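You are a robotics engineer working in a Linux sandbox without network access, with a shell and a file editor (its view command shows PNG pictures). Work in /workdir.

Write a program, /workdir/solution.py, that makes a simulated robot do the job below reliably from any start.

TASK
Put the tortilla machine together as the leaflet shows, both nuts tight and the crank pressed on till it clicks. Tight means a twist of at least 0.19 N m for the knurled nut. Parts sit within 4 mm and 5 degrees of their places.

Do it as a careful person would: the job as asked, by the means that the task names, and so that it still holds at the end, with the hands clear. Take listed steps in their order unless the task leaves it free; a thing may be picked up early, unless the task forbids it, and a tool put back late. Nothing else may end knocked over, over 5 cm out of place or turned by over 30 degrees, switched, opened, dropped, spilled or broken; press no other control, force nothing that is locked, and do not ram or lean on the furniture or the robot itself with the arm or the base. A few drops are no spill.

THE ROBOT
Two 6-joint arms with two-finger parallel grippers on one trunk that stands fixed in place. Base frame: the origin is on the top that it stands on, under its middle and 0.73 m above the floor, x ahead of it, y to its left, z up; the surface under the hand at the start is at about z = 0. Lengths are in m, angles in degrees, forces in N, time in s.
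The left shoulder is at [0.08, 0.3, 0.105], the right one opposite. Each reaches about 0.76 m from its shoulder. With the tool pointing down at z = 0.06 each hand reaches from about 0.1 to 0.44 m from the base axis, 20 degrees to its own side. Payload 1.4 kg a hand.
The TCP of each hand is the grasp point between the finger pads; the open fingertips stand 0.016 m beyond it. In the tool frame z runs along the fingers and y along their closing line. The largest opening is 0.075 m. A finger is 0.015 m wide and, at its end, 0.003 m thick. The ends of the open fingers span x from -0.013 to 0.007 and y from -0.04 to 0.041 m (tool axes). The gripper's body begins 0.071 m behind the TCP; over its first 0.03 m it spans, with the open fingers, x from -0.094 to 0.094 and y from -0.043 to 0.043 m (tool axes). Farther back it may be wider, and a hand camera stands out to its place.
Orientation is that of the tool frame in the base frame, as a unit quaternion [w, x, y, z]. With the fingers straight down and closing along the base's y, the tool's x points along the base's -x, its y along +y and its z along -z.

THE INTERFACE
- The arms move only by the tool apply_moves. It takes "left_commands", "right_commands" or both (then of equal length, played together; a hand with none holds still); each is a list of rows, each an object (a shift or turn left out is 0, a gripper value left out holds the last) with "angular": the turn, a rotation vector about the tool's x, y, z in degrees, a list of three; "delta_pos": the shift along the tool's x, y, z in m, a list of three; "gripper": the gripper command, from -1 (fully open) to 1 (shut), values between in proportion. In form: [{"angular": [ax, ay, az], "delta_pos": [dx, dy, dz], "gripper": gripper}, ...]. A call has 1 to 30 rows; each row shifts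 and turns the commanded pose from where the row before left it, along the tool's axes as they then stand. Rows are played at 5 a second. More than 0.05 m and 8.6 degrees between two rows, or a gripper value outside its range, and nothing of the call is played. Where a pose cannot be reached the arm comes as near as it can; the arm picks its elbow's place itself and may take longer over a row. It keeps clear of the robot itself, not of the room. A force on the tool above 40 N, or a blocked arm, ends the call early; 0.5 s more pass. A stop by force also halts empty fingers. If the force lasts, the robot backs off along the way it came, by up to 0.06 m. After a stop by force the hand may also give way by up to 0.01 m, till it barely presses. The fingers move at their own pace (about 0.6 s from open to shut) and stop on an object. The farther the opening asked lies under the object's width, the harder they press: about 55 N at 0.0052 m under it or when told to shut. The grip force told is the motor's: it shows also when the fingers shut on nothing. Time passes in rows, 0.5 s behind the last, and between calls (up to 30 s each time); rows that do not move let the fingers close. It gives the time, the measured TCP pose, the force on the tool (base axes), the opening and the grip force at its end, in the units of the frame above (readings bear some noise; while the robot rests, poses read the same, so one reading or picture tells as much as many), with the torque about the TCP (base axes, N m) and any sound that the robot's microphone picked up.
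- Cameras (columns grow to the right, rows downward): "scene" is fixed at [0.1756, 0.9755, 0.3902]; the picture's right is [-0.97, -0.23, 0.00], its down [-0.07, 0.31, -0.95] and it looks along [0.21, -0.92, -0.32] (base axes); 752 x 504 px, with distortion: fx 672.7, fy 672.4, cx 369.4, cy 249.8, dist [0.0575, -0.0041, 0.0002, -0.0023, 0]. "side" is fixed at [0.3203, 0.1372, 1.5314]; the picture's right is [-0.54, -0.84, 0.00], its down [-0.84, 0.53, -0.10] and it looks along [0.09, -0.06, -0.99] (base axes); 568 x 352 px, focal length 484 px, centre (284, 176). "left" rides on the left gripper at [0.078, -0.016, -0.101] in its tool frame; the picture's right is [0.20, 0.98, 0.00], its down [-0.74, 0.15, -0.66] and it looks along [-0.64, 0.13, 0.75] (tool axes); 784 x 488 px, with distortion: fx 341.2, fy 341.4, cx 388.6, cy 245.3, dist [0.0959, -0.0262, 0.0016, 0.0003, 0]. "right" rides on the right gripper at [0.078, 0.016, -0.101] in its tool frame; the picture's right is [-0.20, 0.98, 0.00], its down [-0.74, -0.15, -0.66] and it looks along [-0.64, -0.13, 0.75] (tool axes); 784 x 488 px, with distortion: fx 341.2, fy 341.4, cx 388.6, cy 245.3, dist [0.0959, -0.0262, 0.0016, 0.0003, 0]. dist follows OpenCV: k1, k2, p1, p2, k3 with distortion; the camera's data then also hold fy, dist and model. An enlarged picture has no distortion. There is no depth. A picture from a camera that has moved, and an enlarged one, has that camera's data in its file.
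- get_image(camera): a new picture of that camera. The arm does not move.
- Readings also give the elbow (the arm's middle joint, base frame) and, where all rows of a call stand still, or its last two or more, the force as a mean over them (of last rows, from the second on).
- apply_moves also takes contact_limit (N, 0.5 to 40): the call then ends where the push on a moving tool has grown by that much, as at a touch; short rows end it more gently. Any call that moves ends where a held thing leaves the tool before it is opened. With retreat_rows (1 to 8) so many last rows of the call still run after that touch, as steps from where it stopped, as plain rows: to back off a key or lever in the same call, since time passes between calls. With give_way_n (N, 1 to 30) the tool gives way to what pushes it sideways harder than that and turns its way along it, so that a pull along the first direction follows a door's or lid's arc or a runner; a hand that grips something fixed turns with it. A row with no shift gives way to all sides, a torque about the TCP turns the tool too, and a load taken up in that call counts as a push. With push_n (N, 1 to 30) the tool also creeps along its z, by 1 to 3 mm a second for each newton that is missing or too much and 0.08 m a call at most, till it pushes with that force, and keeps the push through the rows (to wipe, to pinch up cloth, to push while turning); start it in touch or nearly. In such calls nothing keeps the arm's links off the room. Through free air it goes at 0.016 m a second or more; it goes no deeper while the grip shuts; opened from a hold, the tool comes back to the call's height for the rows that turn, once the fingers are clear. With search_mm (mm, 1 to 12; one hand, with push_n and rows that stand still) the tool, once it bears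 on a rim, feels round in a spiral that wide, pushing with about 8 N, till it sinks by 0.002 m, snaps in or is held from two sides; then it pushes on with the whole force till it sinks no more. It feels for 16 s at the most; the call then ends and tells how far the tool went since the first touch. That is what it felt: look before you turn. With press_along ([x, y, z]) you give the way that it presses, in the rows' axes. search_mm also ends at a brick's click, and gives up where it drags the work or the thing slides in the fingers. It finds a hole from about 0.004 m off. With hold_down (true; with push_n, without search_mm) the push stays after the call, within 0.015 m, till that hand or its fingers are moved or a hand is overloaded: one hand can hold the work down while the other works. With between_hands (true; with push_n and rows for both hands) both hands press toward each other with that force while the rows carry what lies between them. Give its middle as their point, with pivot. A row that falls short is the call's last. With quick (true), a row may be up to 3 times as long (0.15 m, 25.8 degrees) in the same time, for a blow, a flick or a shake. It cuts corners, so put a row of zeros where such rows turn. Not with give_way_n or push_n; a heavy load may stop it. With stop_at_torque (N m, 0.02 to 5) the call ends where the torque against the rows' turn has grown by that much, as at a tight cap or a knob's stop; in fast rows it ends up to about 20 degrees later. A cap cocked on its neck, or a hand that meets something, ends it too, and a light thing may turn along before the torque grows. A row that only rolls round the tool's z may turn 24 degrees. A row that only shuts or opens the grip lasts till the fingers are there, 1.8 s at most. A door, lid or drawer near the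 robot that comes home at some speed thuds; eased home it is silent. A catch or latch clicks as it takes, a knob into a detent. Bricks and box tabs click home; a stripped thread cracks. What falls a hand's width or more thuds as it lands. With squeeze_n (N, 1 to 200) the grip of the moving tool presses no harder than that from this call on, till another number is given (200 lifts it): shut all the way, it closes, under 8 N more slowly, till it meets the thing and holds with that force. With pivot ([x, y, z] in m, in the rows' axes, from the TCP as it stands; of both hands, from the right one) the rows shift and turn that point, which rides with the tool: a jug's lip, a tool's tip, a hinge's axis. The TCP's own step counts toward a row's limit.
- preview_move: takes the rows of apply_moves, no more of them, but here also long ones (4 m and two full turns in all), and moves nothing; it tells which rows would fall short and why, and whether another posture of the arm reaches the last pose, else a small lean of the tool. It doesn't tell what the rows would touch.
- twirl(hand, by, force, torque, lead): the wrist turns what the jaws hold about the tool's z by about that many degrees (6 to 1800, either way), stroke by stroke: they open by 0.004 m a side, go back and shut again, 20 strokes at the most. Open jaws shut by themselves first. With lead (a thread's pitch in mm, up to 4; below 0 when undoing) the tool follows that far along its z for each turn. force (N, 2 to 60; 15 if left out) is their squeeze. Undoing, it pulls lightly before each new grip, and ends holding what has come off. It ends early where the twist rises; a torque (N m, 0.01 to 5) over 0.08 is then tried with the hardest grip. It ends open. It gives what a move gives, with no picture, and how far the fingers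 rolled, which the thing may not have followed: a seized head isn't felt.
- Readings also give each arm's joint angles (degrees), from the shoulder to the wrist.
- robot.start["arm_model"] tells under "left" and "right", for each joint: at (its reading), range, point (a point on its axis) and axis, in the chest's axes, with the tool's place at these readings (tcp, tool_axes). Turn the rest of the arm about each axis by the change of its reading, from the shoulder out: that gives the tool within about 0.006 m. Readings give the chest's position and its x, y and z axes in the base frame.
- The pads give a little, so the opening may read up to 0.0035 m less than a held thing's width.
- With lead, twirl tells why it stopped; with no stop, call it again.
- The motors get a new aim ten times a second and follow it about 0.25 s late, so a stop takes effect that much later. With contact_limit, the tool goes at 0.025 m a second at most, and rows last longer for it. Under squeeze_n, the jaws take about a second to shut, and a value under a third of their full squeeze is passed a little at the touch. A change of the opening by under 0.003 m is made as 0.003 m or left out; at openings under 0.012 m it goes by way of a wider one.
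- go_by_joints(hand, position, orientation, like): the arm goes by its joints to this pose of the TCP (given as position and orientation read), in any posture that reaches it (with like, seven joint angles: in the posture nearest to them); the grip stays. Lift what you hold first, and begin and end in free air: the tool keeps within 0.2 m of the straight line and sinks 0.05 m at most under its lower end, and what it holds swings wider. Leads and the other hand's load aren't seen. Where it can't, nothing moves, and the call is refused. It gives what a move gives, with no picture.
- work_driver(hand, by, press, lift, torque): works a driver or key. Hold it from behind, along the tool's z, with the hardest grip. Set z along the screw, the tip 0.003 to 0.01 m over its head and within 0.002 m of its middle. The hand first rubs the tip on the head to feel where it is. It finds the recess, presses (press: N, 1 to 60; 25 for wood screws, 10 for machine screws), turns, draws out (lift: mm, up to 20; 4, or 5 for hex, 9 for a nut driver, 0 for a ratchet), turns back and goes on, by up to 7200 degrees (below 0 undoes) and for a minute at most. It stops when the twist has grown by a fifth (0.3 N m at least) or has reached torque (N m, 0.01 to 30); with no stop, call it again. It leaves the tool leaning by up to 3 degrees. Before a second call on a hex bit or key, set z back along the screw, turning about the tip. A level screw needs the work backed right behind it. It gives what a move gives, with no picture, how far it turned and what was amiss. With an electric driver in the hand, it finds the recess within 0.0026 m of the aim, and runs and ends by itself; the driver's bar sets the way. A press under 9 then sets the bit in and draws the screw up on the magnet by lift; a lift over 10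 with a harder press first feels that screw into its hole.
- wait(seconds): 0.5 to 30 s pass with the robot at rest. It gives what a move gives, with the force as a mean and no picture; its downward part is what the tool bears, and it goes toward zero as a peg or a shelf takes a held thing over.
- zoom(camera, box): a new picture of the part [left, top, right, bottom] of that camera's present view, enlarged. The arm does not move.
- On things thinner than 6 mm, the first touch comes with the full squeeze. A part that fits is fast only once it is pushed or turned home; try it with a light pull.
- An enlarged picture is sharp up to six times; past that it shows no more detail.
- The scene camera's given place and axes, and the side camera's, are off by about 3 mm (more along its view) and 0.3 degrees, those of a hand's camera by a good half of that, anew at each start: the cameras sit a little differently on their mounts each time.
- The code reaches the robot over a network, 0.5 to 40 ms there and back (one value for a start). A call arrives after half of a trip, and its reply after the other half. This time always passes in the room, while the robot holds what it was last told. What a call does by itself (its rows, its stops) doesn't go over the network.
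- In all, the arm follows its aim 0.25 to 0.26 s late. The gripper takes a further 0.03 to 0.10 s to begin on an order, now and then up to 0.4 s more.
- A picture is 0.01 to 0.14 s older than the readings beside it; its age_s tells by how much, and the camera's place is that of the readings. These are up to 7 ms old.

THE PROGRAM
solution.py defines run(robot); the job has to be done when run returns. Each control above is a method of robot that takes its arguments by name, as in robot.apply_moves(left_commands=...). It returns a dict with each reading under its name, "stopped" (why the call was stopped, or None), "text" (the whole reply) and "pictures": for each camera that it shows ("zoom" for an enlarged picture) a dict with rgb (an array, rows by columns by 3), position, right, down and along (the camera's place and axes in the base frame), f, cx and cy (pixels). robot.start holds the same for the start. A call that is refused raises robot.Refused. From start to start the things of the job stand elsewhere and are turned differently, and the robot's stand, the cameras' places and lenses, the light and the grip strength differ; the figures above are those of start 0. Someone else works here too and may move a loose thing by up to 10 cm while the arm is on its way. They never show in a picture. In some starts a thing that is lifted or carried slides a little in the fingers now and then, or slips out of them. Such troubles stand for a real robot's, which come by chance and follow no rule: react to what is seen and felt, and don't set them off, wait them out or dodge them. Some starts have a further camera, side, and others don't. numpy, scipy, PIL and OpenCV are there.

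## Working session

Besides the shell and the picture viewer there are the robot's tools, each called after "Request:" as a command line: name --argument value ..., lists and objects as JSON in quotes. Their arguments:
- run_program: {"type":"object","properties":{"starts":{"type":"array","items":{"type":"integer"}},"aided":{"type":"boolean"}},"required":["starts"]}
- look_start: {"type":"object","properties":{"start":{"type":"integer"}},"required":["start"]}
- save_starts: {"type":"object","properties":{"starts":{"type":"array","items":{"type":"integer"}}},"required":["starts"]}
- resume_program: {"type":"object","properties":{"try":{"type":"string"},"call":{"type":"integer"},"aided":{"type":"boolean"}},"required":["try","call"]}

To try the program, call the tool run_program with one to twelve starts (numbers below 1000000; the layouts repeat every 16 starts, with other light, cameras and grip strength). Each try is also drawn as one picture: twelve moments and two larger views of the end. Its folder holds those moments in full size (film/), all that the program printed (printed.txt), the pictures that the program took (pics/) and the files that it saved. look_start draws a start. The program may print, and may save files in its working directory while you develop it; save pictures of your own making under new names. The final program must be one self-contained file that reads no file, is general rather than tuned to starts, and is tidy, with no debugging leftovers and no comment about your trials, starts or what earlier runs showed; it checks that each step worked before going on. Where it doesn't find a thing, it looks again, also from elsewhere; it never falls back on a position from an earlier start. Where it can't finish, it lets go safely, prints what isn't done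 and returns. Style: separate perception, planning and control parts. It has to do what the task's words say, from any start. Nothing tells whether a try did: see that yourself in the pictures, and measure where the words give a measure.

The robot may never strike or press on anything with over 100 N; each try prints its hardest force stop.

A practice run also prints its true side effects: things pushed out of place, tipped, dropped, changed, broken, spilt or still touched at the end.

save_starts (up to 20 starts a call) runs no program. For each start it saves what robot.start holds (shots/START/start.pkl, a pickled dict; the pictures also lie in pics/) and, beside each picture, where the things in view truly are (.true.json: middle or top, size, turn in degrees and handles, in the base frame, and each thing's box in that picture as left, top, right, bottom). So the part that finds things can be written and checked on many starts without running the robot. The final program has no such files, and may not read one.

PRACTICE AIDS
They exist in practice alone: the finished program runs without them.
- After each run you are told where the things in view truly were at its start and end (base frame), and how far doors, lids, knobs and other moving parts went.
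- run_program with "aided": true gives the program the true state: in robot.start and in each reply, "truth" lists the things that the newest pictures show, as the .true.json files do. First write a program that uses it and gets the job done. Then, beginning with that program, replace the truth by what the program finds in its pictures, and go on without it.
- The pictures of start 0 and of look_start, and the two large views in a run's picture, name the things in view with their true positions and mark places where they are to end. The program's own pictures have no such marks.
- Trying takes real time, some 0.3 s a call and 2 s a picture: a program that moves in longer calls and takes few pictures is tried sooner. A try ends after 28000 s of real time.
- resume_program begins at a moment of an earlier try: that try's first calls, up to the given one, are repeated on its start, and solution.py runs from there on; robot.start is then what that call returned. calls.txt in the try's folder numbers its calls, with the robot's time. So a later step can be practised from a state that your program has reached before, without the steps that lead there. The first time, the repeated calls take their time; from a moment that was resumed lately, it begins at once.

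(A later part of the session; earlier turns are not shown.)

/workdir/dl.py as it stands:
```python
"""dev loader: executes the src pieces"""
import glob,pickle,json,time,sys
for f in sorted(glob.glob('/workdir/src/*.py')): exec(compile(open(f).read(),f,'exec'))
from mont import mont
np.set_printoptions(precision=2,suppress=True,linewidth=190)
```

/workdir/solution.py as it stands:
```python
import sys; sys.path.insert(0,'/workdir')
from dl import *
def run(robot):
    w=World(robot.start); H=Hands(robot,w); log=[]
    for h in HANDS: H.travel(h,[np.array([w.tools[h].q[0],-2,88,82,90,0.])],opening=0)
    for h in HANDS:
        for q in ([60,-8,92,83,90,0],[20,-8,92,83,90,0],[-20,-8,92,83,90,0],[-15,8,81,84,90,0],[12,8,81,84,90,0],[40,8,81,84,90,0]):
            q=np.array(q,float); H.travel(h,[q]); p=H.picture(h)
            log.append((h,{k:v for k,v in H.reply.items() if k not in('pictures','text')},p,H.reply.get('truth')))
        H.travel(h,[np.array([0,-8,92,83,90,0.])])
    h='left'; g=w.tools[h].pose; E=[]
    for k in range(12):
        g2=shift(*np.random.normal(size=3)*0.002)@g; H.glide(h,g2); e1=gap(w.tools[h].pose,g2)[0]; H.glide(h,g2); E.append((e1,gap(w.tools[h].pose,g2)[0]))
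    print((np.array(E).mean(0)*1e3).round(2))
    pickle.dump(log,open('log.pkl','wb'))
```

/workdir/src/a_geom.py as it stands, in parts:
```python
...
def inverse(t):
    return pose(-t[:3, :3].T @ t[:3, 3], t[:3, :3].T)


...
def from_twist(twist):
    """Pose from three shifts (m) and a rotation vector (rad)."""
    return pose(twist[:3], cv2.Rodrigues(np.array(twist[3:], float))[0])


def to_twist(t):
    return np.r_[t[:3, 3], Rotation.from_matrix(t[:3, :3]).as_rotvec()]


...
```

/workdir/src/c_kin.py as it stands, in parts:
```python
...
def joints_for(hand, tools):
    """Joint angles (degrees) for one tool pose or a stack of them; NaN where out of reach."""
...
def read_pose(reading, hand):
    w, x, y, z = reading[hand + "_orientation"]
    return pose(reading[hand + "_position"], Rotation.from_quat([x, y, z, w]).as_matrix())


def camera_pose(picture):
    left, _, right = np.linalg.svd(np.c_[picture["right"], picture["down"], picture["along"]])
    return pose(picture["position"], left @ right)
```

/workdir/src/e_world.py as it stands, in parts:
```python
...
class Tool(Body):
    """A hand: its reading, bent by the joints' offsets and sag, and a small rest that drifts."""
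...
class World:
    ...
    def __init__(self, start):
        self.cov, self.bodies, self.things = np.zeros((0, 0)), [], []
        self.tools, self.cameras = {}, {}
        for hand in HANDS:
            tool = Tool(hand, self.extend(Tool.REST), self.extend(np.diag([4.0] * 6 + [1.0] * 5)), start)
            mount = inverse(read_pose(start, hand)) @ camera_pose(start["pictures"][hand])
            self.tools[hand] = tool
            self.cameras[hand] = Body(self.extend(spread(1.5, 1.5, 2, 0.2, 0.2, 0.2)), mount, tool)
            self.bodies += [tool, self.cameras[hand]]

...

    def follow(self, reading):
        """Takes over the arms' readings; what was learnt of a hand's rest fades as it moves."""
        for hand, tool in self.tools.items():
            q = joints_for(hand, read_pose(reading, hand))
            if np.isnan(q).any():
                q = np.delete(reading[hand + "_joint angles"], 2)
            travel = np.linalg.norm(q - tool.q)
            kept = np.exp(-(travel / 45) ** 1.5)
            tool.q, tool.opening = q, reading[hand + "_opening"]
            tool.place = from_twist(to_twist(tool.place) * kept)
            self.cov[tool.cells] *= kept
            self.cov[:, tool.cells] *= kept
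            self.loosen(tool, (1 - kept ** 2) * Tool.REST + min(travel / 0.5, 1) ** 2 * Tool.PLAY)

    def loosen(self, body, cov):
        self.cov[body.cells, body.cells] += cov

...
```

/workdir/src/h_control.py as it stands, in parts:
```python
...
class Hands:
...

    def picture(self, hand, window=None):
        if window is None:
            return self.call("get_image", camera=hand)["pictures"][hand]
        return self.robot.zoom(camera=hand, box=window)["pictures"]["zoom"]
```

Request:
run_program --starts '[0,1,3,4,5,6,7,9,10,13,14,15]' --aided true

```text
start 0: the program crashed; ended at 10 s after 4 calls; force stops 0; side effects: none; picture: runs/013_start0/film.png
truly, at the start (base frame, m): tortilla machine frame middle [0.325, 0.045, 0.062], turned -90.0 degrees; white roller middle [0.375, 0.353, 0.035], turned -180.0 degrees; blue roller middle [0.295, 0.364, 0.035], turned -180.0 degrees; bearing bar middle [0.446, 0.171, 0.018], turned 153.0 degrees; bearing bar middle [0.432, 0.434, 0.022], turned -174.0 degrees; gear guard middle [0.469, 0.385, 0.058], turned 0.0 degrees; dough hopper middle [0.494, -0.234, 0.032], turned -93.0 degrees; hopper lid middle [0.462, -0.392, 0.025], turned -128.0 degrees; tortilla slide middle [0.323, -0.198, 0.023], turned -94.0 degrees; knurled nut middle [0.436, 0.292, 0.016], turned 30.0 degrees; knurled nut middle [0.289, 0.2, 0.016], turned -90.0 degrees; machine crank middle [0.315, -0.356, 0.018], turned -4.0 degrees; parts board middle [0.38, 0.315, 0.02], turned -90.0 degrees; parts board middle [0.375, -0.277, 0.004], turned -94.0 degrees; tortilla machine leaflet middle [0.625, 0.3, 0.133], turned -90.0 degrees; glass cloth middle [0.665, -0.192, 0.151], its own corners [[0.763,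 -0.255, 0.049], [0.587, -0.117, 0.047], [0.576, -0.129, 0.05], [0.745, -0.27, 0.05]], 13% lying open
truly, at the end (base frame, m): tortilla machine frame middle [0.325, 0.045, 0.062], turned -90.0 degrees; white roller middle [0.375, 0.353, 0.035], turned -180.0 degrees; blue roller middle [0.295, 0.364, 0.035], turned -180.0 degrees; bearing bar middle [0.446, 0.171, 0.018], turned 153.0 degrees; bearing bar middle [0.432, 0.434, 0.022], turned -174.0 degrees; gear guard middle [0.469, 0.385, 0.058], turned 0.0 degrees; dough hopper middle [0.494, -0.234, 0.032], turned -93.0 degrees; hopper lid middle [0.462, -0.392, 0.025], turned -128.0 degrees; tortilla slide middle [0.323, -0.198, 0.023], turned -94.0 degrees; knurled nut middle [0.436, 0.292, 0.016], turned 30.0 degrees; knurled nut middle [0.289, 0.2, 0.016], turned -90.0 degrees; machine crank middle [0.315, -0.356, 0.018], turned -4.0 degrees; parts board middle [0.375, -0.277, 0.004], turned -94.0 degrees; second towel arm middle [0.657, -0.306, 0.28], turned to 77.0 degrees (shut 0.0, open 122.0); glass cloth middle [0.665, -0.192, 0.151], its own corners [[0.763, -0.255, 0.049], [0.587, -0.117, 0.047], [0.576, -0.129, 0.05], [0.745, -0.27, 0.05]], 13% lying open; parts board middle [0.38, 0.315, 0.02], turned -90.0 degrees
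truly, parts that move: second towel arm turns from 0 (shut) to 122 (open) degrees: 77 at the start, 77 to 77 on the way, 77 at the end
Traceback (most recent call last):
  File "solution.py", line 8, in run
    q=np.array(q,float); H.travel(h,[q]); p=H.picture(h)
                                            ~~~~~~~~~^^^
  File "/workdir/src/h_control.py", line 102, in picture
    return self.call("get_image", camera=hand)["pictures"][hand]
           ~~~~~~~~~^^^^^^^^^^^^^^^^^^^^^^^^^^
  File "/workdir/src/h_control.py", line 28, in call
    self.world.follow(self.reply)
    ~~~~~~~~~~~~~~~~~^^^^^^^^^^^^
  File "/workdir/src/e_world.py", line 97, in follow
    q = joints_for(hand, read_pose(reading, hand))
                         ~~~~~~~~~^^^^^^^^^^^^^^^
  File "/workdir/src/c_kin.py", line 79, in read_pose
    w, x, y, z = reading[hand + "_orientation"]
                 ~~~~~~~^^^^^^^^^^^^^^^^^^^^^^^
KeyError: 'left_orientation'

start 1: the program crashed; ended at 10 s after 4 calls; force stops 0; side effects: none; picture: runs/013_start1/film.png
truly, at the start (base frame, m): tortilla machine frame middle [0.325, 0.045, 0.062], turned -90.0 degrees; white roller middle [0.375, 0.353, 0.035], turned -180.0 degrees; blue roller middle [0.295, 0.364, 0.035], turned -180.0 degrees; bearing bar middle [0.44, 0.24, 0.022], turned -90.0 degrees; bearing bar middle [0.454, 0.166, 0.022], turned 86.0 degrees; gear guard middle [0.469, 0.385, 0.058], turned 0.0 degrees; dough hopper middle [0.459, -0.188, 0.034], turned -81.0 degrees; hopper lid middle [0.487, -0.379, 0.025], turned -48.0 degrees; tortilla slide middle [0.332, -0.2, 0.023], turned -81.0 degrees; knurled nut middle [0.345, 0.2, 0.016], turned -90.0 degrees; knurled nut middle [0.289, 0.2, 0.016],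 turned -90.0 degrees; machine crank middle [0.358, -0.355, 0.018], turned 9.0 degrees; parts board middle [0.38, 0.315, 0.02], turned -90.0 degrees; parts board middle [0.399, -0.265, 0.004], turned -81.0 degrees; tortilla machine leaflet middle [0.625, 0.3, 0.133], turned -90.0 degrees; glass cloth middle [0.665, -0.192, 0.151], its own corners [[0.763, -0.255, 0.049], [0.587, -0.117, 0.047], [0.576, -0.129, 0.05], [0.745, -0.27, 0.05]], 13% lying open
truly, at the end (base frame, m): tortilla machine frame middle [0.325, 0.045, 0.062], turned -90.0 degrees; white roller middle [0.375, 0.353, 0.035], turned -180.0 degrees; blue roller middle [0.295, 0.364, 0.035], turned -180.0 degrees; bearing bar middle [0.44, 0.24, 0.022], turned -90.0 degrees; bearing bar middle [0.454, 0.166, 0.022], turned 86.0 degrees; gear guard middle [0.469, 0.385, 0.058], turned 0.0 degrees; dough hopper middle [0.459, -0.188, 0.034], turned -81.0 degrees; hopper lid middle [0.487, -0.379, 0.025], turned -48.0 degrees; tortilla slide middle [0.332, -0.2, 0.023], turned -81.0 degrees; knurled nut middle [0.345, 0.2, 0.016], turned -90.0 degrees; knurled nut middle [0.289, 0.2, 0.016], turned -90.0 degrees; machine crank middle [0.358, -0.355, 0.018], turned 9.0 degrees; parts board middle [0.399, -0.265, 0.004], turned -81.0 degrees; second towel arm middle [0.657, -0.306, 0.28], turned to 77.0 degrees (shut 0.0, open 122.0); parts board middle [0.38, 0.315, 0.02], turned -90.0 degrees; glass cloth middle [0.665, -0.192, 0.151], its own corners [[0.763, -0.255, 0.049], [0.587, -0.117, 0.047], [0.576, -0.129, 0.05], [0.745, -0.27, 0.05]], 13% lying open
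truly, parts that move: second towel arm turns from 0 (shut) to 122 (open) degrees: 77 at the start, 77 to 77 on the way, 77 at the end
Traceback (most recent call last):
  File "solution.py", line 8, in run
    q=np.array(q,float); H.travel(h,[q]); p=H.picture(h)
                                            ~~~~~~~~~^^^
  File "/workdir/src/h_control.py", line 102, in picture
    return self.call("get_image", camera=hand)["pictures"][hand]
           ~~~~~~~~~^^^^^^^^^^^^^^^^^^^^^^^^^^
  File "/workdir/src/h_control.py", line 28, in call
    self.world.follow(self.reply)
    ~~~~~~~~~~~~~~~~~^^^^^^^^^^^^
  File "/workdir/src/e_world.py", line 97, in follow
    q = joints_for(hand, read_pose(reading, hand))
                         ~~~~~~~~~^^^^^^^^^^^^^^^
  File "/workdir/src/c_kin.py", line 79, in read_pose
    w, x, y, z = reading[hand + "_orientation"]
                 ~~~~~~~^^^^^^^^^^^^^^^^^^^^^^^
KeyError: 'left_orientation'

start 3: the program crashed; ended at 10 s after 4 calls; force stops 0; side effects: none; picture: runs/013_start3/film.png
truly, at the start (base frame, m): tortilla machine frame middle [0.325, 0.095, 0.062], turned -90.0 degrees; white roller middle [0.379, 0.415, 0.035], turned -179.0 degrees; blue roller middle [0.299, 0.425, 0.035], turned -179.0 degrees; bearing bar middle [0.437, 0.335, 0.022], turned 5.0 degrees; bearing bar middle [0.447, 0.251, 0.022], turned -89.0 degrees; gear guard middle [0.473, 0.449, 0.058], turned 1.0 degrees; dough hopper middle [0.446, -0.174, 0.034], turned -87.0 degrees; hopper lid middle [0.472, -0.38, 0.025], turned -22.0 degrees; tortilla slide middle [0.319, -0.174, 0.023], turned -87.0 degrees; knurled nut middle [0.352, 0.262, 0.016], turned -89.0 degrees; knurled nut middle [0.296, 0.261, 0.016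], turned -89.0 degrees; machine crank middle [0.33, -0.331, 0.018], turned 3.0 degrees; parts board middle [0.38, -0.246, 0.004], turned -87.0 degrees; parts board middle [0.385, 0.377, 0.02], turned -89.0 degrees; tortilla machine leaflet middle [0.625, 0.35, 0.133], turned -90.0 degrees; pot cloth middle [0.656, -0.384, 0.222], its own corners [[0.739, -0.302, 0.134], [0.563, -0.432, 0.12], [0.57, -0.462, 0.143], [0.751, -0.327, 0.127]], 14% lying open
truly, at the end (base frame, m): tortilla machine frame middle [0.325, 0.095, 0.062], turned -90.0 degrees; white roller middle [0.379, 0.415, 0.035], turned -179.0 degrees; blue roller middle [0.299, 0.425, 0.035], turned -179.0 degrees; bearing bar middle [0.437, 0.335, 0.022], turned 5.0 degrees; bearing bar middle [0.447, 0.251, 0.022], turned -89.0 degrees; gear guard middle [0.473, 0.449, 0.058], turned 1.0 degrees; dough hopper middle [0.446, -0.174, 0.034], turned -87.0 degrees; hopper lid middle [0.472, -0.38, 0.025], turned -22.0 degrees; tortilla slide middle [0.319, -0.174, 0.023], turned -87.0 degrees; knurled nut middle [0.352, 0.262, 0.016], turned -89.0 degrees; knurled nut middle [0.296, 0.261, 0.016], turned -89.0 degrees; machine crank middle [0.33, -0.331, 0.018], turned 3.0 degrees; parts board middle [0.38, -0.246, 0.004], turned -87.0 degrees; pot cloth middle [0.656, -0.384, 0.222], its own corners [[0.739, -0.302, 0.134], [0.563, -0.432, 0.12], [0.57, -0.462, 0.143], [0.751, -0.327, 0.127]], 14% lying open; second towel arm middle [0.657, -0.256, 0.28], turned to 77.0 degrees (shut 0.0, open 122.0); glass cloth middle [0.665, -0.142, 0.151], its own corners [[0.763, -0.205, 0.049], [0.587, -0.067, 0.047], [0.576, -0.079, 0.05], [0.745, -0.22, 0.05]], 13% lying open
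truly, parts that move: second towel arm turns from 0 (shut) to 122 (open) degrees: 77 at the start, 77 to 77 on the way, 77 at the end
Traceback (most recent call last):
  File "solution.py", line 8, in run
    q=np.array(q,float); H.travel(h,[q]); p=H.picture(h)
                                            ~~~~~~~~~^^^
  File "/workdir/src/h_control.py", line 102, in picture
    return self.call("get_image", camera=hand)["pictures"][hand]
           ~~~~~~~~~^^^^^^^^^^^^^^^^^^^^^^^^^^
  File "/workdir/src/h_control.py", line 28, in call
    self.world.follow(self.reply)
    ~~~~~~~~~~~~~~~~~^^^^^^^^^^^^
  File "/workdir/src/e_world.py", line 97, in follow
    q = joints_for(hand, read_pose(reading, hand))
                         ~~~~~~~~~^^^^^^^^^^^^^^^
  File "/workdir/src/c_kin.py", line 79, in read_pose
    w, x, y, z = reading[hand + "_orientation"]
                 ~~~~~~~^^^^^^^^^^^^^^^^^^^^^^^
KeyError: 'left_orientation'

start 4: the program crashed; ended at 10 s after 4 calls; force stops 0; side effects: none; picture: runs/013_start4/film.png
truly, at the start (base frame, m): tortilla machine frame middle [0.325, -0.005, 0.062], turned -90.0 degrees; white roller middle [0.375, 0.303, 0.035], turned -180.0 degrees; blue roller middle [0.295, 0.314, 0.035], turned -180.0 degrees; bearing bar middle [0.44, 0.19, 0.022], turned -90.0 degrees; bearing bar middle [0.44, 0.138, 0.022], turned -90.0 degrees; gear guard middle [0.469, 0.335, 0.058], turned 0.0 degrees; dough hopper middle [0.471, -0.251, 0.034], turned -96.0 degrees; hopper lid middle [0.431, -0.46, 0.025], turned 90.0 degrees; tortilla slide middle [0.345, -0.23, 0.023], turned -96.0 degrees; knurled nut middle [0.446, 0.249, 0.016], turned 143.0 degrees; knurled nut middle [0.236, 0.229, 0.008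], turned -120.0 degrees; machine crank middle [0.331, -0.387, 0.018], turned -6.0 degrees; parts board middle [0.38, 0.265, 0.02], turned -90.0 degrees; parts board middle [0.393, -0.31, 0.004], turned -96.0 degrees; tortilla machine leaflet middle [0.62, 0.242, 0.133], turned -90.0 degrees; glass cloth middle [0.665, -0.242, 0.151], its own corners [[0.763, -0.305, 0.049], [0.587, -0.167, 0.047], [0.576, -0.179, 0.05], [0.745, -0.32, 0.05]], 13% lying open
truly, at the end (base frame, m): tortilla machine frame middle [0.325, -0.005, 0.062], turned -90.0 degrees; white roller middle [0.375, 0.303, 0.035], turned -180.0 degrees; blue roller middle [0.295, 0.314, 0.035], turned -180.0 degrees; bearing bar middle [0.44, 0.19, 0.022], turned -90.0 degrees; bearing bar middle [0.44, 0.138, 0.022], turned -90.0 degrees; gear guard middle [0.469, 0.335, 0.058], turned 0.0 degrees; dough hopper middle [0.471, -0.251, 0.034], turned -96.0 degrees; hopper lid middle [0.431, -0.46, 0.025], turned 90.0 degrees; tortilla slide middle [0.345, -0.23, 0.023], turned -96.0 degrees; knurled nut middle [0.446, 0.249, 0.016], turned 143.0 degrees; knurled nut middle [0.236, 0.229, 0.008], turned -120.0 degrees; machine crank middle [0.331, -0.387, 0.018], turned -6.0 degrees; parts board middle [0.393, -0.31, 0.004], turned -96.0 degrees; parts board middle [0.38, 0.265, 0.02], turned -90.0 degrees; second towel arm middle [0.657, -0.356, 0.28], turned to 77.0 degrees (shut 0.0, open 122.0); glass cloth middle [0.665, -0.242, 0.151], its own corners [[0.763, -0.305, 0.049], [0.587, -0.167, 0.047], [0.576, -0.179, 0.05], [0.745, -0.32, 0.05]], 13% lying open
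truly, parts that move: second towel arm turns from 0 (shut) to 122 (open) degrees: 77 at the start, 77 to 77 on the way, 77 at the end
Traceback (most recent call last):
  File "solution.py", line 8, in run
    q=np.array(q,float); H.travel(h,[q]); p=H.picture(h)
                                            ~~~~~~~~~^^^
  File "/workdir/src/h_control.py", line 102, in picture
    return self.call("get_image", camera=hand)["pictures"][hand]
           ~~~~~~~~~^^^^^^^^^^^^^^^^^^^^^^^^^^
  File "/workdir/src/h_control.py", line 28, in call
    self.world.follow(self.reply)
    ~~~~~~~~~~~~~~~~~^^^^^^^^^^^^
  File "/workdir/src/e_world.py", line 97, in follow
    q = joints_for(hand, read_pose(reading, hand))
                         ~~~~~~~~~^^^^^^^^^^^^^^^
  File "/workdir/src/c_kin.py", line 79, in read_pose
    w, x, y, z = reading[hand + "_orientation"]
                 ~~~~~~~^^^^^^^^^^^^^^^^^^^^^^^
KeyError: 'left_orientation'

start 5: the program crashed; ended at 10 s after 4 calls; force stops 0; side effects: none; picture: runs/013_start5/film.png
truly, at the start (base frame, m): tortilla machine frame middle [0.325, 0.045, 0.062], turned -90.0 degrees; white roller middle [0.375, 0.353, 0.035], turned -180.0 degrees; blue roller middle [0.295, 0.364, 0.035], turned -180.0 degrees; bearing bar middle [0.44, 0.24, 0.022], turned -90.0 degrees; bearing bar middle [0.44, 0.188, 0.022], turned -90.0 degrees; gear guard middle [0.469, 0.385, 0.058], turned 0.0 degrees; dough hopper middle [0.485, -0.192, 0.034], turned -98.0 degrees; hopper lid middle [0.51, -0.352, 0.025], turned 50.0 degrees; tortilla slide middle [0.36, -0.167, 0.023], turned -98.0 degrees; knurled nut middle [0.345, 0.2, 0.016], turned -90.0 degrees; knurled nut middle [0.289, 0.2, 0.016], turned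 -90.0 degrees; machine crank middle [0.342, -0.324, 0.018], turned -8.0 degrees; parts board middle [0.38, 0.315, 0.02], turned -90.0 degrees; parts board middle [0.406, -0.249, 0.004], turned -98.0 degrees; tortilla machine leaflet middle [0.625, 0.3, 0.133], turned -90.0 degrees; glass cloth middle [0.665, -0.192, 0.151], its own corners [[0.763, -0.255, 0.049], [0.587, -0.117, 0.047], [0.576, -0.129, 0.05], [0.745, -0.27, 0.05]], 13% lying open
truly, at the end (base frame, m): tortilla machine frame middle [0.325, 0.045, 0.062], turned -90.0 degrees; white roller middle [0.375, 0.353, 0.035], turned -180.0 degrees; blue roller middle [0.295, 0.364, 0.035], turned -180.0 degrees; bearing bar middle [0.44, 0.24, 0.022], turned -90.0 degrees; bearing bar middle [0.44, 0.188, 0.022], turned -90.0 degrees; gear guard middle [0.469, 0.385, 0.058], turned 0.0 degrees; dough hopper middle [0.485, -0.192, 0.034], turned -98.0 degrees; hopper lid middle [0.51, -0.352, 0.025], turned 50.0 degrees; tortilla slide middle [0.36, -0.167, 0.023], turned -98.0 degrees; knurled nut middle [0.345, 0.2, 0.016], turned -90.0 degrees; knurled nut middle [0.289, 0.2, 0.016], turned -90.0 degrees; machine crank middle [0.342, -0.324, 0.018], turned -8.0 degrees; parts board middle [0.406, -0.249, 0.004], turned -98.0 degrees; second towel arm middle [0.657, -0.306, 0.28], turned to 77.0 degrees (shut 0.0, open 122.0); glass cloth middle [0.665, -0.192, 0.151], its own corners [[0.763, -0.255, 0.049], [0.587, -0.117, 0.047], [0.576, -0.129, 0.05], [0.745, -0.27, 0.05]], 13% lying open; parts board middle [0.38, 0.315, 0.02], turned -90.0 degrees
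truly, parts that move: second towel arm turns from 0 (shut) to 122 (open) degrees: 77 at the start, 77 to 77 on the way, 77 at the end
Traceback (most recent call last):
  File "solution.py", line 8, in run
    q=np.array(q,float); H.travel(h,[q]); p=H.picture(h)
                                            ~~~~~~~~~^^^
  File "/workdir/src/h_control.py", line 102, in picture
    return self.call("get_image", camera=hand)["pictures"][hand]
           ~~~~~~~~~^^^^^^^^^^^^^^^^^^^^^^^^^^
  File "/workdir/src/h_control.py", line 28, in call
    self.world.follow(self.reply)
    ~~~~~~~~~~~~~~~~~^^^^^^^^^^^^
  File "/workdir/src/e_world.py", line 97, in follow
    q = joints_for(hand, read_pose(reading, hand))
                         ~~~~~~~~~^^^^^^^^^^^^^^^
  File "/workdir/src/c_kin.py", line 79, in read_pose
    w, x, y, z = reading[hand + "_orientation"]
                 ~~~~~~~^^^^^^^^^^^^^^^^^^^^^^^
KeyError: 'left_orientation'

start 6: the program crashed; ended at 10 s after 4 calls; force stops 0; side effects: none; picture: runs/013_start6/film.png
truly, at the start (base frame, m): tortilla machine frame middle [0.325, -0.055, 0.062], turned -90.0 degrees; white roller middle [0.375, 0.253, 0.035], turned -180.0 degrees; blue roller middle [0.295, 0.264, 0.035], turned -180.0 degrees; bearing bar middle [0.44, 0.14, 0.022], turned -90.0 degrees; bearing bar middle [0.463, 0.06, 0.018], turned -37.0 degrees; gear guard middle [0.469, 0.285, 0.058], turned 0.0 degrees; dough hopper middle [0.509, -0.26, 0.033], turned 93.0 degrees; hopper lid middle [0.488, -0.516, 0.025], turned 171.0 degrees; tortilla slide middle [0.353, -0.321, 0.023], turned -82.0 degrees; knurled nut middle [0.428, 0.274, 0.016], turned 168.0 degrees; knurled nut middle [0.289, 0.1, 0.016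], turned -90.0 degrees; machine crank middle [0.378, -0.478, 0.018], turned 8.0 degrees; parts board middle [0.38, 0.215, 0.02], turned -90.0 degrees; parts board middle [0.42, -0.388, 0.004], turned -82.0 degrees; tortilla machine leaflet middle [0.623, 0.184, 0.133], turned -90.0 degrees; glass cloth middle [0.665, -0.292, 0.151], its own corners [[0.763, -0.355, 0.049], [0.587, -0.217, 0.047], [0.576, -0.229, 0.05], [0.745, -0.37, 0.05]], 13% lying open
truly, at the end (base frame, m): tortilla machine frame middle [0.325, -0.055, 0.062], turned -90.0 degrees; white roller middle [0.375, 0.253, 0.035], turned -180.0 degrees; blue roller middle [0.295, 0.264, 0.035], turned -180.0 degrees; bearing bar middle [0.44, 0.14, 0.022], turned -90.0 degrees; bearing bar middle [0.463, 0.06, 0.018], turned -37.0 degrees; gear guard middle [0.469, 0.285, 0.058], turned 0.0 degrees; dough hopper middle [0.509, -0.26, 0.033], turned 93.0 degrees; hopper lid middle [0.488, -0.516, 0.025], turned 171.0 degrees; tortilla slide middle [0.353, -0.321, 0.023], turned -82.0 degrees; knurled nut middle [0.428, 0.274, 0.016], turned 168.0 degrees; knurled nut middle [0.289, 0.1, 0.016], turned -90.0 degrees; machine crank middle [0.378, -0.478, 0.018], turned 8.0 degrees; parts board middle [0.42, -0.388, 0.004], turned -82.0 degrees; parts board middle [0.38, 0.215, 0.02], turned -90.0 degrees; glass cloth middle [0.665, -0.292, 0.151], its own corners [[0.763, -0.355, 0.049], [0.587, -0.217, 0.047], [0.576, -0.229, 0.05], [0.745, -0.37, 0.05]], 13% lying open; second towel arm middle [0.657, -0.406, 0.28], turned to 77.0 degrees (shut 0.0, open 122.0)
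truly, parts that move: second towel arm turns from 0 (shut) to 122 (open) degrees: 77 at the start, 77 to 77 on the way, 77 at the end
Traceback (most recent call last):
  File "solution.py", line 8, in run
    q=np.array(q,float); H.travel(h,[q]); p=H.picture(h)
                                            ~~~~~~~~~^^^
  File "/workdir/src/h_control.py", line 102, in picture
    return self.call("get_image", camera=hand)["pictures"][hand]
           ~~~~~~~~~^^^^^^^^^^^^^^^^^^^^^^^^^^
  File "/workdir/src/h_control.py", line 28, in call
    self.world.follow(self.reply)
    ~~~~~~~~~~~~~~~~~^^^^^^^^^^^^
  File "/workdir/src/e_world.py", line 97, in follow
    q = joints_for(hand, read_pose(reading, hand))
                         ~~~~~~~~~^^^^^^^^^^^^^^^
  File "/workdir/src/c_kin.py", line 79, in read_pose
    w, x, y, z = reading[hand + "_orientation"]
                 ~~~~~~~^^^^^^^^^^^^^^^^^^^^^^^
KeyError: 'left_orientation'

start 7: the program crashed; ended at 10 s after 4 calls; force stops 0; side effects: none; picture: runs/013_start7/film.png
truly, at the start (base frame, m): tortilla machine frame middle [0.325, 0.045, 0.062], turned -90.0 degrees; white roller middle [0.375, 0.353, 0.035], turned -180.0 degrees; blue roller middle [0.295, 0.364, 0.035], turned -180.0 degrees; bearing bar middle [0.44, 0.24, 0.022], turned -90.0 degrees; bearing bar middle [0.44, 0.188, 0.022], turned -90.0 degrees; gear guard middle [0.469, 0.385, 0.058], turned 0.0 degrees; dough hopper middle [0.474, -0.188, 0.034], turned -101.0 degrees; hopper lid middle [0.502, -0.361, 0.024], turned -110.0 degrees; tortilla slide middle [0.351, -0.158, 0.023], turned -101.0 degrees; knurled nut middle [0.464, 0.287, 0.016], turned -69.0 degrees; knurled nut middle [0.289, 0.2, 0.016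], turned -90.0 degrees; machine crank middle [0.324, -0.314, 0.018], turned -11.0 degrees; parts board middle [0.38, 0.315, 0.02], turned -90.0 degrees; parts board middle [0.393, -0.242, 0.004], turned -101.0 degrees; tortilla machine leaflet middle [0.621, 0.288, 0.133], turned -90.0 degrees; glass cloth middle [0.665, -0.192, 0.151], its own corners [[0.763, -0.255, 0.049], [0.587, -0.117, 0.047], [0.576, -0.129, 0.05], [0.745, -0.27, 0.05]], 13% lying open
truly, at the end (base frame, m): tortilla machine frame middle [0.325, 0.045, 0.062], turned -90.0 degrees; white roller middle [0.375, 0.353, 0.035], turned -180.0 degrees; blue roller middle [0.295, 0.364, 0.035], turned -180.0 degrees; bearing bar middle [0.44, 0.24, 0.022], turned -90.0 degrees; bearing bar middle [0.44, 0.188, 0.022], turned -90.0 degrees; gear guard middle [0.469, 0.385, 0.058], turned 0.0 degrees; dough hopper middle [0.474, -0.188, 0.034], turned -101.0 degrees; hopper lid middle [0.502, -0.361, 0.024], turned -110.0 degrees; tortilla slide middle [0.351, -0.158, 0.023], turned -101.0 degrees; knurled nut middle [0.464, 0.287, 0.016], turned -69.0 degrees; knurled nut middle [0.289, 0.2, 0.016], turned -90.0 degrees; machine crank middle [0.324, -0.314, 0.018], turned -11.0 degrees; parts board middle [0.393, -0.242, 0.004], turned -101.0 degrees; second towel arm middle [0.657, -0.306, 0.28], turned to 77.0 degrees (shut 0.0, open 122.0); glass cloth middle [0.665, -0.192, 0.151], its own corners [[0.763, -0.255, 0.049], [0.587, -0.117, 0.047], [0.576, -0.129, 0.05], [0.745, -0.27, 0.05]], 13% lying open; parts board middle [0.38, 0.315, 0.02], turned -90.0 degrees
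truly, parts that move: second towel arm turns from 0 (shut) to 122 (open) degrees: 77 at the start, 77 to 77 on the way, 77 at the end
Traceback (most recent call last):
  File "solution.py", line 8, in run
    q=np.array(q,float); H.travel(h,[q]); p=H.picture(h)
                                            ~~~~~~~~~^^^
  File "/workdir/src/h_control.py", line 102, in picture
    return self.call("get_image", camera=hand)["pictures"][hand]
           ~~~~~~~~~^^^^^^^^^^^^^^^^^^^^^^^^^^
  File "/workdir/src/h_control.py", line 28, in call
    self.world.follow(self.reply)
    ~~~~~~~~~~~~~~~~~^^^^^^^^^^^^
  File "/workdir/src/e_world.py", line 97, in follow
    q = joints_for(hand, read_pose(reading, hand))
                         ~~~~~~~~~^^^^^^^^^^^^^^^
  File "/workdir/src/c_kin.py", line 79, in read_pose
    w, x, y, z = reading[hand + "_orientation"]
                 ~~~~~~~^^^^^^^^^^^^^^^^^^^^^^^
KeyError: 'left_orientation'

start 9: the program crashed; ended at 10 s after 4 calls; force stops 0; side effects: none; picture: runs/013_start9/film.png
truly, at the start (base frame, m): tortilla machine frame middle [0.325, 0.045, 0.062], turned -90.0 degrees; white roller middle [0.375, 0.353, 0.035], turned -180.0 degrees; blue roller middle [0.295, 0.364, 0.035], turned -180.0 degrees; bearing bar middle [0.427, 0.308, 0.022], turned -1.0 degrees; bearing bar middle [0.44, 0.188, 0.022], turned -90.0 degrees; gear guard middle [0.469, 0.385, 0.058], turned 0.0 degrees; dough hopper middle [0.471, -0.13, 0.033], turned 92.0 degrees; hopper lid middle [0.497, -0.362, 0.025], turned 48.0 degrees; tortilla slide middle [0.332, -0.172, 0.023], turned -92.0 degrees; knurled nut middle [0.469, 0.279, 0.016], turned 105.0 degrees; knurled nut middle [0.289, 0.2, 0.016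], turned -90.0 degrees; machine crank middle [0.329, -0.33, 0.018], turned -2.0 degrees; parts board middle [0.38, 0.315, 0.02], turned -90.0 degrees; parts board middle [0.386, -0.249, 0.004], turned -92.0 degrees; tortilla machine leaflet middle [0.621, 0.279, 0.133], turned -91.0 degrees; glass cloth middle [0.665, -0.192, 0.151], its own corners [[0.763, -0.255, 0.049], [0.587, -0.117, 0.047], [0.576, -0.129, 0.05], [0.745, -0.27, 0.05]], 13% lying open
truly, at the end (base frame, m): tortilla machine frame middle [0.325, 0.045, 0.062], turned -90.0 degrees; white roller middle [0.375, 0.353, 0.035], turned -180.0 degrees; blue roller middle [0.295, 0.364, 0.035], turned -180.0 degrees; bearing bar middle [0.427, 0.308, 0.022], turned -1.0 degrees; bearing bar middle [0.44, 0.188, 0.022], turned -90.0 degrees; gear guard middle [0.469, 0.385, 0.058], turned 0.0 degrees; dough hopper middle [0.471, -0.13, 0.033], turned 92.0 degrees; hopper lid middle [0.497, -0.362, 0.025], turned 48.0 degrees; tortilla slide middle [0.332, -0.172, 0.023], turned -92.0 degrees; knurled nut middle [0.469, 0.279, 0.016], turned 105.0 degrees; knurled nut middle [0.289, 0.2, 0.016], turned -90.0 degrees; machine crank middle [0.329, -0.33, 0.018], turned -2.0 degrees; parts board middle [0.386, -0.249, 0.004], turned -92.0 degrees; parts board middle [0.38, 0.315, 0.02], turned -90.0 degrees; second towel arm middle [0.657, -0.306, 0.28], turned to 77.0 degrees (shut 0.0, open 122.0); glass cloth middle [0.665, -0.192, 0.151], its own corners [[0.763, -0.255, 0.049], [0.587, -0.117, 0.047], [0.576, -0.129, 0.05], [0.745, -0.27, 0.05]], 13% lying open
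truly, parts that move: second towel arm turns from 0 (shut) to 122 (open) degrees: 77 at the start, 77 to 77 on the way, 77 at the end
Traceback (most recent call last):
  File "solution.py", line 8, in run
    q=np.array(q,float); H.travel(h,[q]); p=H.picture(h)
                                            ~~~~~~~~~^^^
  File "/workdir/src/h_control.py", line 102, in picture
    return self.call("get_image", camera=hand)["pictures"][hand]
           ~~~~~~~~~^^^^^^^^^^^^^^^^^^^^^^^^^^
  File "/workdir/src/h_control.py", line 28, in call
    self.world.follow(self.reply)
    ~~~~~~~~~~~~~~~~~^^^^^^^^^^^^
  File "/workdir/src/e_world.py", line 97, in follow
    q = joints_for(hand, read_pose(reading, hand))
                         ~~~~~~~~~^^^^^^^^^^^^^^^
  File "/workdir/src/c_kin.py", line 79, in read_pose
    w, x, y, z = reading[hand + "_orientation"]
                 ~~~~~~~^^^^^^^^^^^^^^^^^^^^^^^
KeyError: 'left_orientation'

start 10: the program crashed; ended at 10 s after 4 calls; force stops 0; side effects: none; picture: runs/013_start10/film.png
truly, at the start (base frame, m): tortilla machine frame middle [0.325, 0.045, 0.062], turned -90.0 degrees; white roller middle [0.375, 0.353, 0.035], turned -180.0 degrees; blue roller middle [0.295, 0.364, 0.035], turned -180.0 degrees; bearing bar middle [0.44, 0.24, 0.022], turned -90.0 degrees; bearing bar middle [0.44, 0.188, 0.022], turned -90.0 degrees; gear guard middle [0.469, 0.385, 0.058], turned 0.0 degrees; dough hopper middle [0.475, -0.2, 0.034], turned -101.0 degrees; hopper lid middle [0.488, -0.421, 0.025], turned 137.0 degrees; tortilla slide middle [0.351, -0.17, 0.023], turned -101.0 degrees; knurled nut middle [0.456, 0.287, 0.016], turned 112.0 degrees; knurled nut middle [0.157, 0.163, 0.008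], turned -97.0 degrees; machine crank middle [0.325, -0.325, 0.018], turned -11.0 degrees; parts board middle [0.38, 0.315, 0.02], turned -90.0 degrees; parts board middle [0.393, -0.254, 0.004], turned -101.0 degrees; tortilla machine leaflet middle [0.618, 0.294, 0.133], turned -90.0 degrees; glass cloth middle [0.665, -0.192, 0.151], its own corners [[0.763, -0.255, 0.049], [0.587, -0.117, 0.047], [0.576, -0.129, 0.05], [0.745, -0.27, 0.05]], 13% lying open
truly, at the end (base frame, m): tortilla machine frame middle [0.325, 0.045, 0.062], turned -90.0 degrees; white roller middle [0.375, 0.353, 0.035], turned -180.0 degrees; blue roller middle [0.295, 0.364, 0.035], turned -180.0 degrees; bearing bar middle [0.44, 0.24, 0.022], turned -90.0 degrees; bearing bar middle [0.44, 0.188, 0.022], turned -90.0 degrees; gear guard middle [0.469, 0.385, 0.058], turned 0.0 degrees; dough hopper middle [0.475, -0.2, 0.034], turned -101.0 degrees; hopper lid middle [0.488, -0.421, 0.025], turned 137.0 degrees; tortilla slide middle [0.351, -0.17, 0.023], turned -101.0 degrees; knurled nut middle [0.456, 0.287, 0.016], turned 112.0 degrees; knurled nut middle [0.157, 0.163, 0.008], turned -97.0 degrees; machine crank middle [0.325, -0.325, 0.018], turned -11.0 degrees; parts board middle [0.393, -0.254, 0.004], turned -101.0 degrees; parts board middle [0.38, 0.315, 0.02], turned -90.0 degrees; second towel arm middle [0.657, -0.306, 0.28], turned to 77.0 degrees (shut 0.0, open 122.0); glass cloth middle [0.665, -0.192, 0.151], its own corners [[0.763, -0.255, 0.049], [0.587, -0.117, 0.047], [0.576, -0.129, 0.05], [0.745, -0.27, 0.05]], 13% lying open
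truly, parts that move: second towel arm turns from 0 (shut) to 122 (open) degrees: 77 at the start, 77 to 77 on the way, 77 at the end
Traceback (most recent call last):
  File "solution.py", line 8, in run
    q=np.array(q,float); H.travel(h,[q]); p=H.picture(h)
                                            ~~~~~~~~~^^^
  File "/workdir/src/h_control.py", line 102, in picture
    return self.call("get_image", camera=hand)["pictures"][hand]
           ~~~~~~~~~^^^^^^^^^^^^^^^^^^^^^^^^^^
  File "/workdir/src/h_control.py", line 28, in call
    self.world.follow(self.reply)
    ~~~~~~~~~~~~~~~~~^^^^^^^^^^^^
  File "/workdir/src/e_world.py", line 97, in follow
    q = joints_for(hand, read_pose(reading, hand))
                         ~~~~~~~~~^^^^^^^^^^^^^^^
  File "/workdir/src/c_kin.py", line 79, in read_pose
    w, x, y, z = reading[hand + "_orientation"]
                 ~~~~~~~^^^^^^^^^^^^^^^^^^^^^^^
KeyError: 'left_orientation'

start 13: the program crashed; ended at 10 s after 4 calls; force stops 0; side effects: none; picture: runs/013_start13/film.png
truly, at the start (base frame, m): tortilla machine frame middle [0.325, 0.045, 0.062], turned -90.0 degrees; white roller middle [0.375, 0.353, 0.035], turned -180.0 degrees; blue roller middle [0.295, 0.364, 0.035], turned -180.0 degrees; bearing bar middle [0.44, 0.24, 0.022], turned -90.0 degrees; bearing bar middle [0.434, 0.314, 0.022], turned 1.0 degrees; gear guard middle [0.469, 0.385, 0.058], turned 0.0 degrees; dough hopper middle [0.483, -0.208, 0.034], turned -93.0 degrees; hopper lid middle [0.509, -0.354, 0.025], turned -99.0 degrees; tortilla slide middle [0.356, -0.193, 0.023], turned -93.0 degrees; knurled nut middle [0.488, 0.306, 0.016], turned 176.0 degrees; knurled nut middle [0.221, 0.301, 0.008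], turned -158.0 degrees; machine crank middle [0.35, -0.351, 0.018], turned -3.0 degrees; parts board middle [0.38, 0.315, 0.02], turned -90.0 degrees; parts board middle [0.409, -0.272, 0.004], turned -93.0 degrees; tortilla machine leaflet middle [0.625, 0.3, 0.133], turned -90.0 degrees; glass cloth middle [0.665, -0.192, 0.151], its own corners [[0.763, -0.255, 0.049], [0.587, -0.117, 0.047], [0.576, -0.129, 0.05], [0.745, -0.27, 0.05]], 13% lying open
truly, at the end (base frame, m): tortilla machine frame middle [0.325, 0.045, 0.062], turned -90.0 degrees; white roller middle [0.375, 0.353, 0.035], turned -180.0 degrees; blue roller middle [0.295, 0.364, 0.035], turned -180.0 degrees; bearing bar middle [0.44, 0.24, 0.022], turned -90.0 degrees; bearing bar middle [0.434, 0.314, 0.022], turned 1.0 degrees; gear guard middle [0.469, 0.385, 0.058], turned 0.0 degrees; dough hopper middle [0.483, -0.208, 0.034], turned -93.0 degrees; hopper lid middle [0.509, -0.354, 0.025], turned -99.0 degrees; tortilla slide middle [0.356, -0.193, 0.023], turned -93.0 degrees; knurled nut middle [0.221, 0.301, 0.008], turned -158.0 degrees; machine crank middle [0.35, -0.351, 0.018], turned -3.0 degrees; parts board middle [0.409, -0.272, 0.004], turned -93.0 degrees; parts board middle [0.38, 0.315, 0.02], turned -90.0 degrees; second towel arm middle [0.657, -0.306, 0.28], turned to 77.0 degrees (shut 0.0, open 122.0); glass cloth middle [0.665, -0.192, 0.151], its own corners [[0.763, -0.255, 0.049], [0.587, -0.117, 0.047], [0.576, -0.129, 0.05], [0.745, -0.27, 0.05]], 13% lying open; lowest towel arm middle [0.694, -0.215, 0.25], turned to 42.0 degrees (shut 0.0, open 122.0)
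truly, parts that move: second towel arm turns from 0 (shut) to 122 (open) degrees: 77 at the start, 77 to 77 on the way, 77 at the end; lowest towel arm turns from 0 (shut) to 122 (open) degrees: 42 at the start, 42 to 42 on the way, 42 at the end
Traceback (most recent call last):
  File "solution.py", line 8, in run
    q=np.array(q,float); H.travel(h,[q]); p=H.picture(h)
                                            ~~~~~~~~~^^^
  File "/workdir/src/h_control.py", line 102, in picture
    return self.call("get_image", camera=hand)["pictures"][hand]
           ~~~~~~~~~^^^^^^^^^^^^^^^^^^^^^^^^^^
  File "/workdir/src/h_control.py", line 28, in call
    self.world.follow(self.reply)
    ~~~~~~~~~~~~~~~~~^^^^^^^^^^^^
  File "/workdir/src/e_world.py", line 97, in follow
    q = joints_for(hand, read_pose(reading, hand))
                         ~~~~~~~~~^^^^^^^^^^^^^^^
  File "/workdir/src/c_kin.py", line 79, in read_pose
    w, x, y, z = reading[hand + "_orientation"]
                 ~~~~~~~^^^^^^^^^^^^^^^^^^^^^^^
KeyError: 'left_orientation'

start 14: the program crashed; ended at 10 s after 4 calls; force stops 0; side effects: none; picture: runs/013_start14/film.png
truly, at the start (base frame, m): tortilla machine frame middle [0.325, -0.055, 0.062], turned -90.0 degrees; white roller middle [0.375, 0.253, 0.035], turned -180.0 degrees; blue roller middle [0.295, 0.264, 0.035], turned -180.0 degrees; bearing bar middle [0.44, 0.14, 0.022], turned -90.0 degrees; bearing bar middle [0.44, 0.088, 0.022], turned -90.0 degrees; gear guard middle [0.469, 0.285, 0.058], turned 0.0 degrees; dough hopper middle [0.467, -0.298, 0.033], turned -120.0 degrees; hopper lid middle [0.472, -0.505, 0.025], turned -83.0 degrees; tortilla slide middle [0.317, -0.356, 0.023], turned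 -83.0 degrees; knurled nut middle [0.446, 0.198, 0.016], turned -121.0 degrees; machine crank middle [0.34, -0.513, 0.018], turned 7.0 degrees; parts board middle [0.38, 0.215, 0.02], turned -90.0 degrees; parts board middle [0.383, -0.424, 0.004], turned -83.0 degrees; tortilla machine leaflet middle [0.62, 0.156, 0.133], turned -91.0 degrees; glass cloth middle [0.665, -0.292, 0.151], its own corners [[0.763, -0.355, 0.049], [0.587, -0.217, 0.047], [0.576, -0.229, 0.05], [0.745, -0.37, 0.05]], 13% lying open; second towel arm middle [0.657, -0.406, 0.28], turned to 77.0 degrees (shut 0.0, open 122.0)
truly, at the end (base frame, m): tortilla machine frame middle [0.325, -0.055, 0.062], turned -90.0 degrees; white roller middle [0.375, 0.253, 0.035], turned -180.0 degrees; blue roller middle [0.295, 0.264, 0.035], turned -180.0 degrees; bearing bar middle [0.44, 0.14, 0.022], turned -90.0 degrees; bearing bar middle [0.44, 0.088, 0.022], turned -90.0 degrees; gear guard middle [0.469, 0.285, 0.058], turned 0.0 degrees; dough hopper middle [0.467, -0.298, 0.033], turned -120.0 degrees; hopper lid middle [0.472, -0.505, 0.025], turned -83.0 degrees; tortilla slide middle [0.317, -0.356, 0.023], turned -83.0 degrees; knurled nut middle [0.446, 0.198, 0.016], turned -121.0 degrees; knurled nut middle [0.289, 0.1, 0.016], turned -90.0 degrees; machine crank middle [0.34, -0.513, 0.018], turned 7.0 degrees; parts board middle [0.383, -0.424, 0.004], turned -83.0 degrees; parts board middle [0.38, 0.215, 0.02], turned -90.0 degrees; glass cloth middle [0.665, -0.292, 0.151], its own corners [[0.763, -0.355, 0.049], [0.587, -0.217, 0.047], [0.576, -0.229, 0.05], [0.745, -0.37, 0.05]], 13% lying open; second towel arm middle [0.657, -0.406, 0.28], turned to 77.0 degrees (shut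 0.0, open 122.0)
truly, parts that move: second towel arm turns from 0 (shut) to 122 (open) degrees: 77 at the start, 77 to 77 on the way, 77 at the end; lowest towel arm turns from 0 (shut) to 122 (open) degrees: 42 at the start, 42 to 42 on the way, 42 at the end
Traceback (most recent call last):
  File "solution.py", line 8, in run
    q=np.array(q,float); H.travel(h,[q]); p=H.picture(h)
                                            ~~~~~~~~~^^^
  File "/workdir/src/h_control.py", line 102, in picture
    return self.call("get_image", camera=hand)["pictures"][hand]
           ~~~~~~~~~^^^^^^^^^^^^^^^^^^^^^^^^^^
  File "/workdir/src/h_control.py", line 28, in call
    self.world.follow(self.reply)
    ~~~~~~~~~~~~~~~~~^^^^^^^^^^^^
  File "/workdir/src/e_world.py", line 97, in follow
    q = joints_for(hand, read_pose(reading, hand))
                         ~~~~~~~~~^^^^^^^^^^^^^^^
  File "/workdir/src/c_kin.py", line 79, in read_pose
    w, x, y, z = reading[hand + "_orientation"]
                 ~~~~~~~^^^^^^^^^^^^^^^^^^^^^^^
KeyError: 'left_orientation'

start 15: the program crashed; ended at 10 s after 4 calls; force stops 0; side effects: none; picture: runs/013_start15/film.png
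truly, at the start (base frame, m): tortilla machine frame middle [0.325, -0.005, 0.062], turned -90.0 degrees; white roller middle [0.379, 0.322, 0.035], turned -179.0 degrees; blue roller middle [0.299, 0.332, 0.035], turned -179.0 degrees; bearing bar middle [0.445, 0.209, 0.022], turned -90.0 degrees; bearing bar middle [0.451, 0.128, 0.018], turned -28.0 degrees; gear guard middle [0.473, 0.354, 0.058], turned 0.0 degrees; dough hopper middle [0.476, -0.215, 0.034], turned -84.0 degrees; hopper lid middle [0.503, -0.422, 0.025], turned -77.0 degrees; tortilla slide middle [0.349, -0.221, 0.023], turned -84.0 degrees; knurled nut middle [0.386, 0.126, 0.011], turned -175.0 degrees; knurled nut middle [0.294, 0.168, 0.016], turned -90.0 degrees; machine crank middle [0.369, -0.378, 0.018], turned 6.0 degrees; parts board middle [0.384, 0.284, 0.02], turned -90.0 degrees; parts board middle [0.414, -0.29, 0.004], turned -84.0 degrees; tortilla machine leaflet middle [0.625, 0.25, 0.133], turned -90.0 degrees; glass cloth middle [0.665, -0.242, 0.151], its own corners [[0.763, -0.305, 0.049], [0.587, -0.167, 0.047], [0.576, -0.179, 0.05], [0.745, -0.32, 0.05]], 13% lying open
truly, at the end (base frame, m): tortilla machine frame middle [0.325, -0.005, 0.062], turned -90.0 degrees; white roller middle [0.379, 0.322, 0.035], turned -179.0 degrees; blue roller middle [0.299, 0.332, 0.035], turned -179.0 degrees; bearing bar middle [0.445, 0.209, 0.022], turned -90.0 degrees; bearing bar middle [0.451, 0.128, 0.018], turned -28.0 degrees; gear guard middle [0.473, 0.354, 0.058], turned 0.0 degrees; dough hopper middle [0.476, -0.215, 0.034], turned -84.0 degrees; hopper lid middle [0.503, -0.422, 0.025], turned -77.0 degrees; tortilla slide middle [0.349, -0.221, 0.023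], turned -84.0 degrees; knurled nut middle [0.386, 0.126, 0.011], turned -175.0 degrees; knurled nut middle [0.294, 0.168, 0.016], turned -90.0 degrees; machine crank middle [0.369, -0.378, 0.018], turned 6.0 degrees; parts board middle [0.414, -0.29, 0.004], turned -84.0 degrees; parts board middle [0.384, 0.284, 0.02], turned -90.0 degrees; second towel arm middle [0.657, -0.356, 0.28], turned to 77.0 degrees (shut 0.0, open 122.0); glass cloth middle [0.665, -0.242, 0.151], its own corners [[0.763, -0.305, 0.049], [0.587, -0.167, 0.047], [0.576, -0.179, 0.05], [0.745, -0.32, 0.05]], 13% lying open
truly, parts that move: second towel arm turns from 0 (shut) to 122 (open) degrees: 77 at the start, 77 to 77 on the way, 77 at the end
Traceback (most recent call last):
  File "solution.py", line 8, in run
    q=np.array(q,float); H.travel(h,[q]); p=H.picture(h)
                                            ~~~~~~~~~^^^
  File "/workdir/src/h_control.py", line 102, in picture
    return self.call("get_image", camera=hand)["pictures"][hand]
           ~~~~~~~~~^^^^^^^^^^^^^^^^^^^^^^^^^^
  File "/workdir/src/h_control.py", line 28, in call
    self.world.follow(self.reply)
    ~~~~~~~~~~~~~~~~~^^^^^^^^^^^^
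  File "/workdir/src/e_world.py", line 97, in follow
    q = joints_for(hand, read_pose(reading, hand))
                         ~~~~~~~~~^^^^^^^^^^^^^^^
  File "/workdir/src/c_kin.py", line 79, in read_pose
    w, x, y, z = reading[hand + "_orientation"]
                 ~~~~~~~^^^^^^^^^^^^^^^^^^^^^^^
KeyError: 'left_orientation'
```

```bash
cd /workdir
python - <<'E'
s=open('/workdir/src/e_world.py').read()
a=s.index('    def follow'); b=s.index('    def loosen')
s=s[:a]+'''    def follow(self, hand, read):
        """Takes over a tool's pose as read; what was learnt of the hand's rest fades as it moves."""
        tool, q = self.tools[hand], joints_for(hand, read)
        if np.isnan(q).any():
            return
        travel = np.linalg.norm(q - tool.q)
        kept = np.exp(-(travel / 45) ** 1.5)
        tool.q, tool.place = q, from_twist(to_twist(tool.place) * kept)
        self.cov[tool.cells] *= kept
        self.cov[:, tool.cells] *= kept
        self.loosen(tool, (1 - kept ** 2) * Tool.REST + min(travel / 0.5, 1) ** 2 * Tool.PLAY)

    def follow_reply(self, reply):
        for hand, tool in self.tools.items():
            self.follow(hand, read_pose(reply, hand))
            tool.opening = reply[hand + "_opening"]

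    def follow_picture(self, hand, picture):
        self.follow(hand, camera_pose(picture) @ inverse(self.told_mounts[hand]))

'''+s[b:]
s=s.replace("self.tools, self.cameras = {}, {}","self.tools, self.cameras, self.told_mounts = {}, {}, {}").replace("self.tools[hand] = tool\n","self.tools[hand], self.told_mounts[hand] = tool, mount\n")
open('/workdir/src/e_world.py','w').write(s)
s=open('/workdir/src/h_control.py').read()
s=s.replace("self.world.follow(self.reply)","self.world.follow_reply(self.reply)")
a=s.index('    def picture')
s=s[:a]+'''    def picture(self, hand, window=None):
        if window is None:
            picture = self.robot.get_image(camera=hand)["pictures"][hand]
        else:
            picture = self.robot.zoom(camera=hand, box=window)["pictures"]["zoom"]
        self.world.follow_picture(hand, picture)
        return picture
'''
open('/workdir/src/h_control.py','w').write(s)
E
sed -i "s/,p,H.reply.get('truth')))/,p,H.reply.get('truth')))/" solution.py
```

```text
(no output)
```

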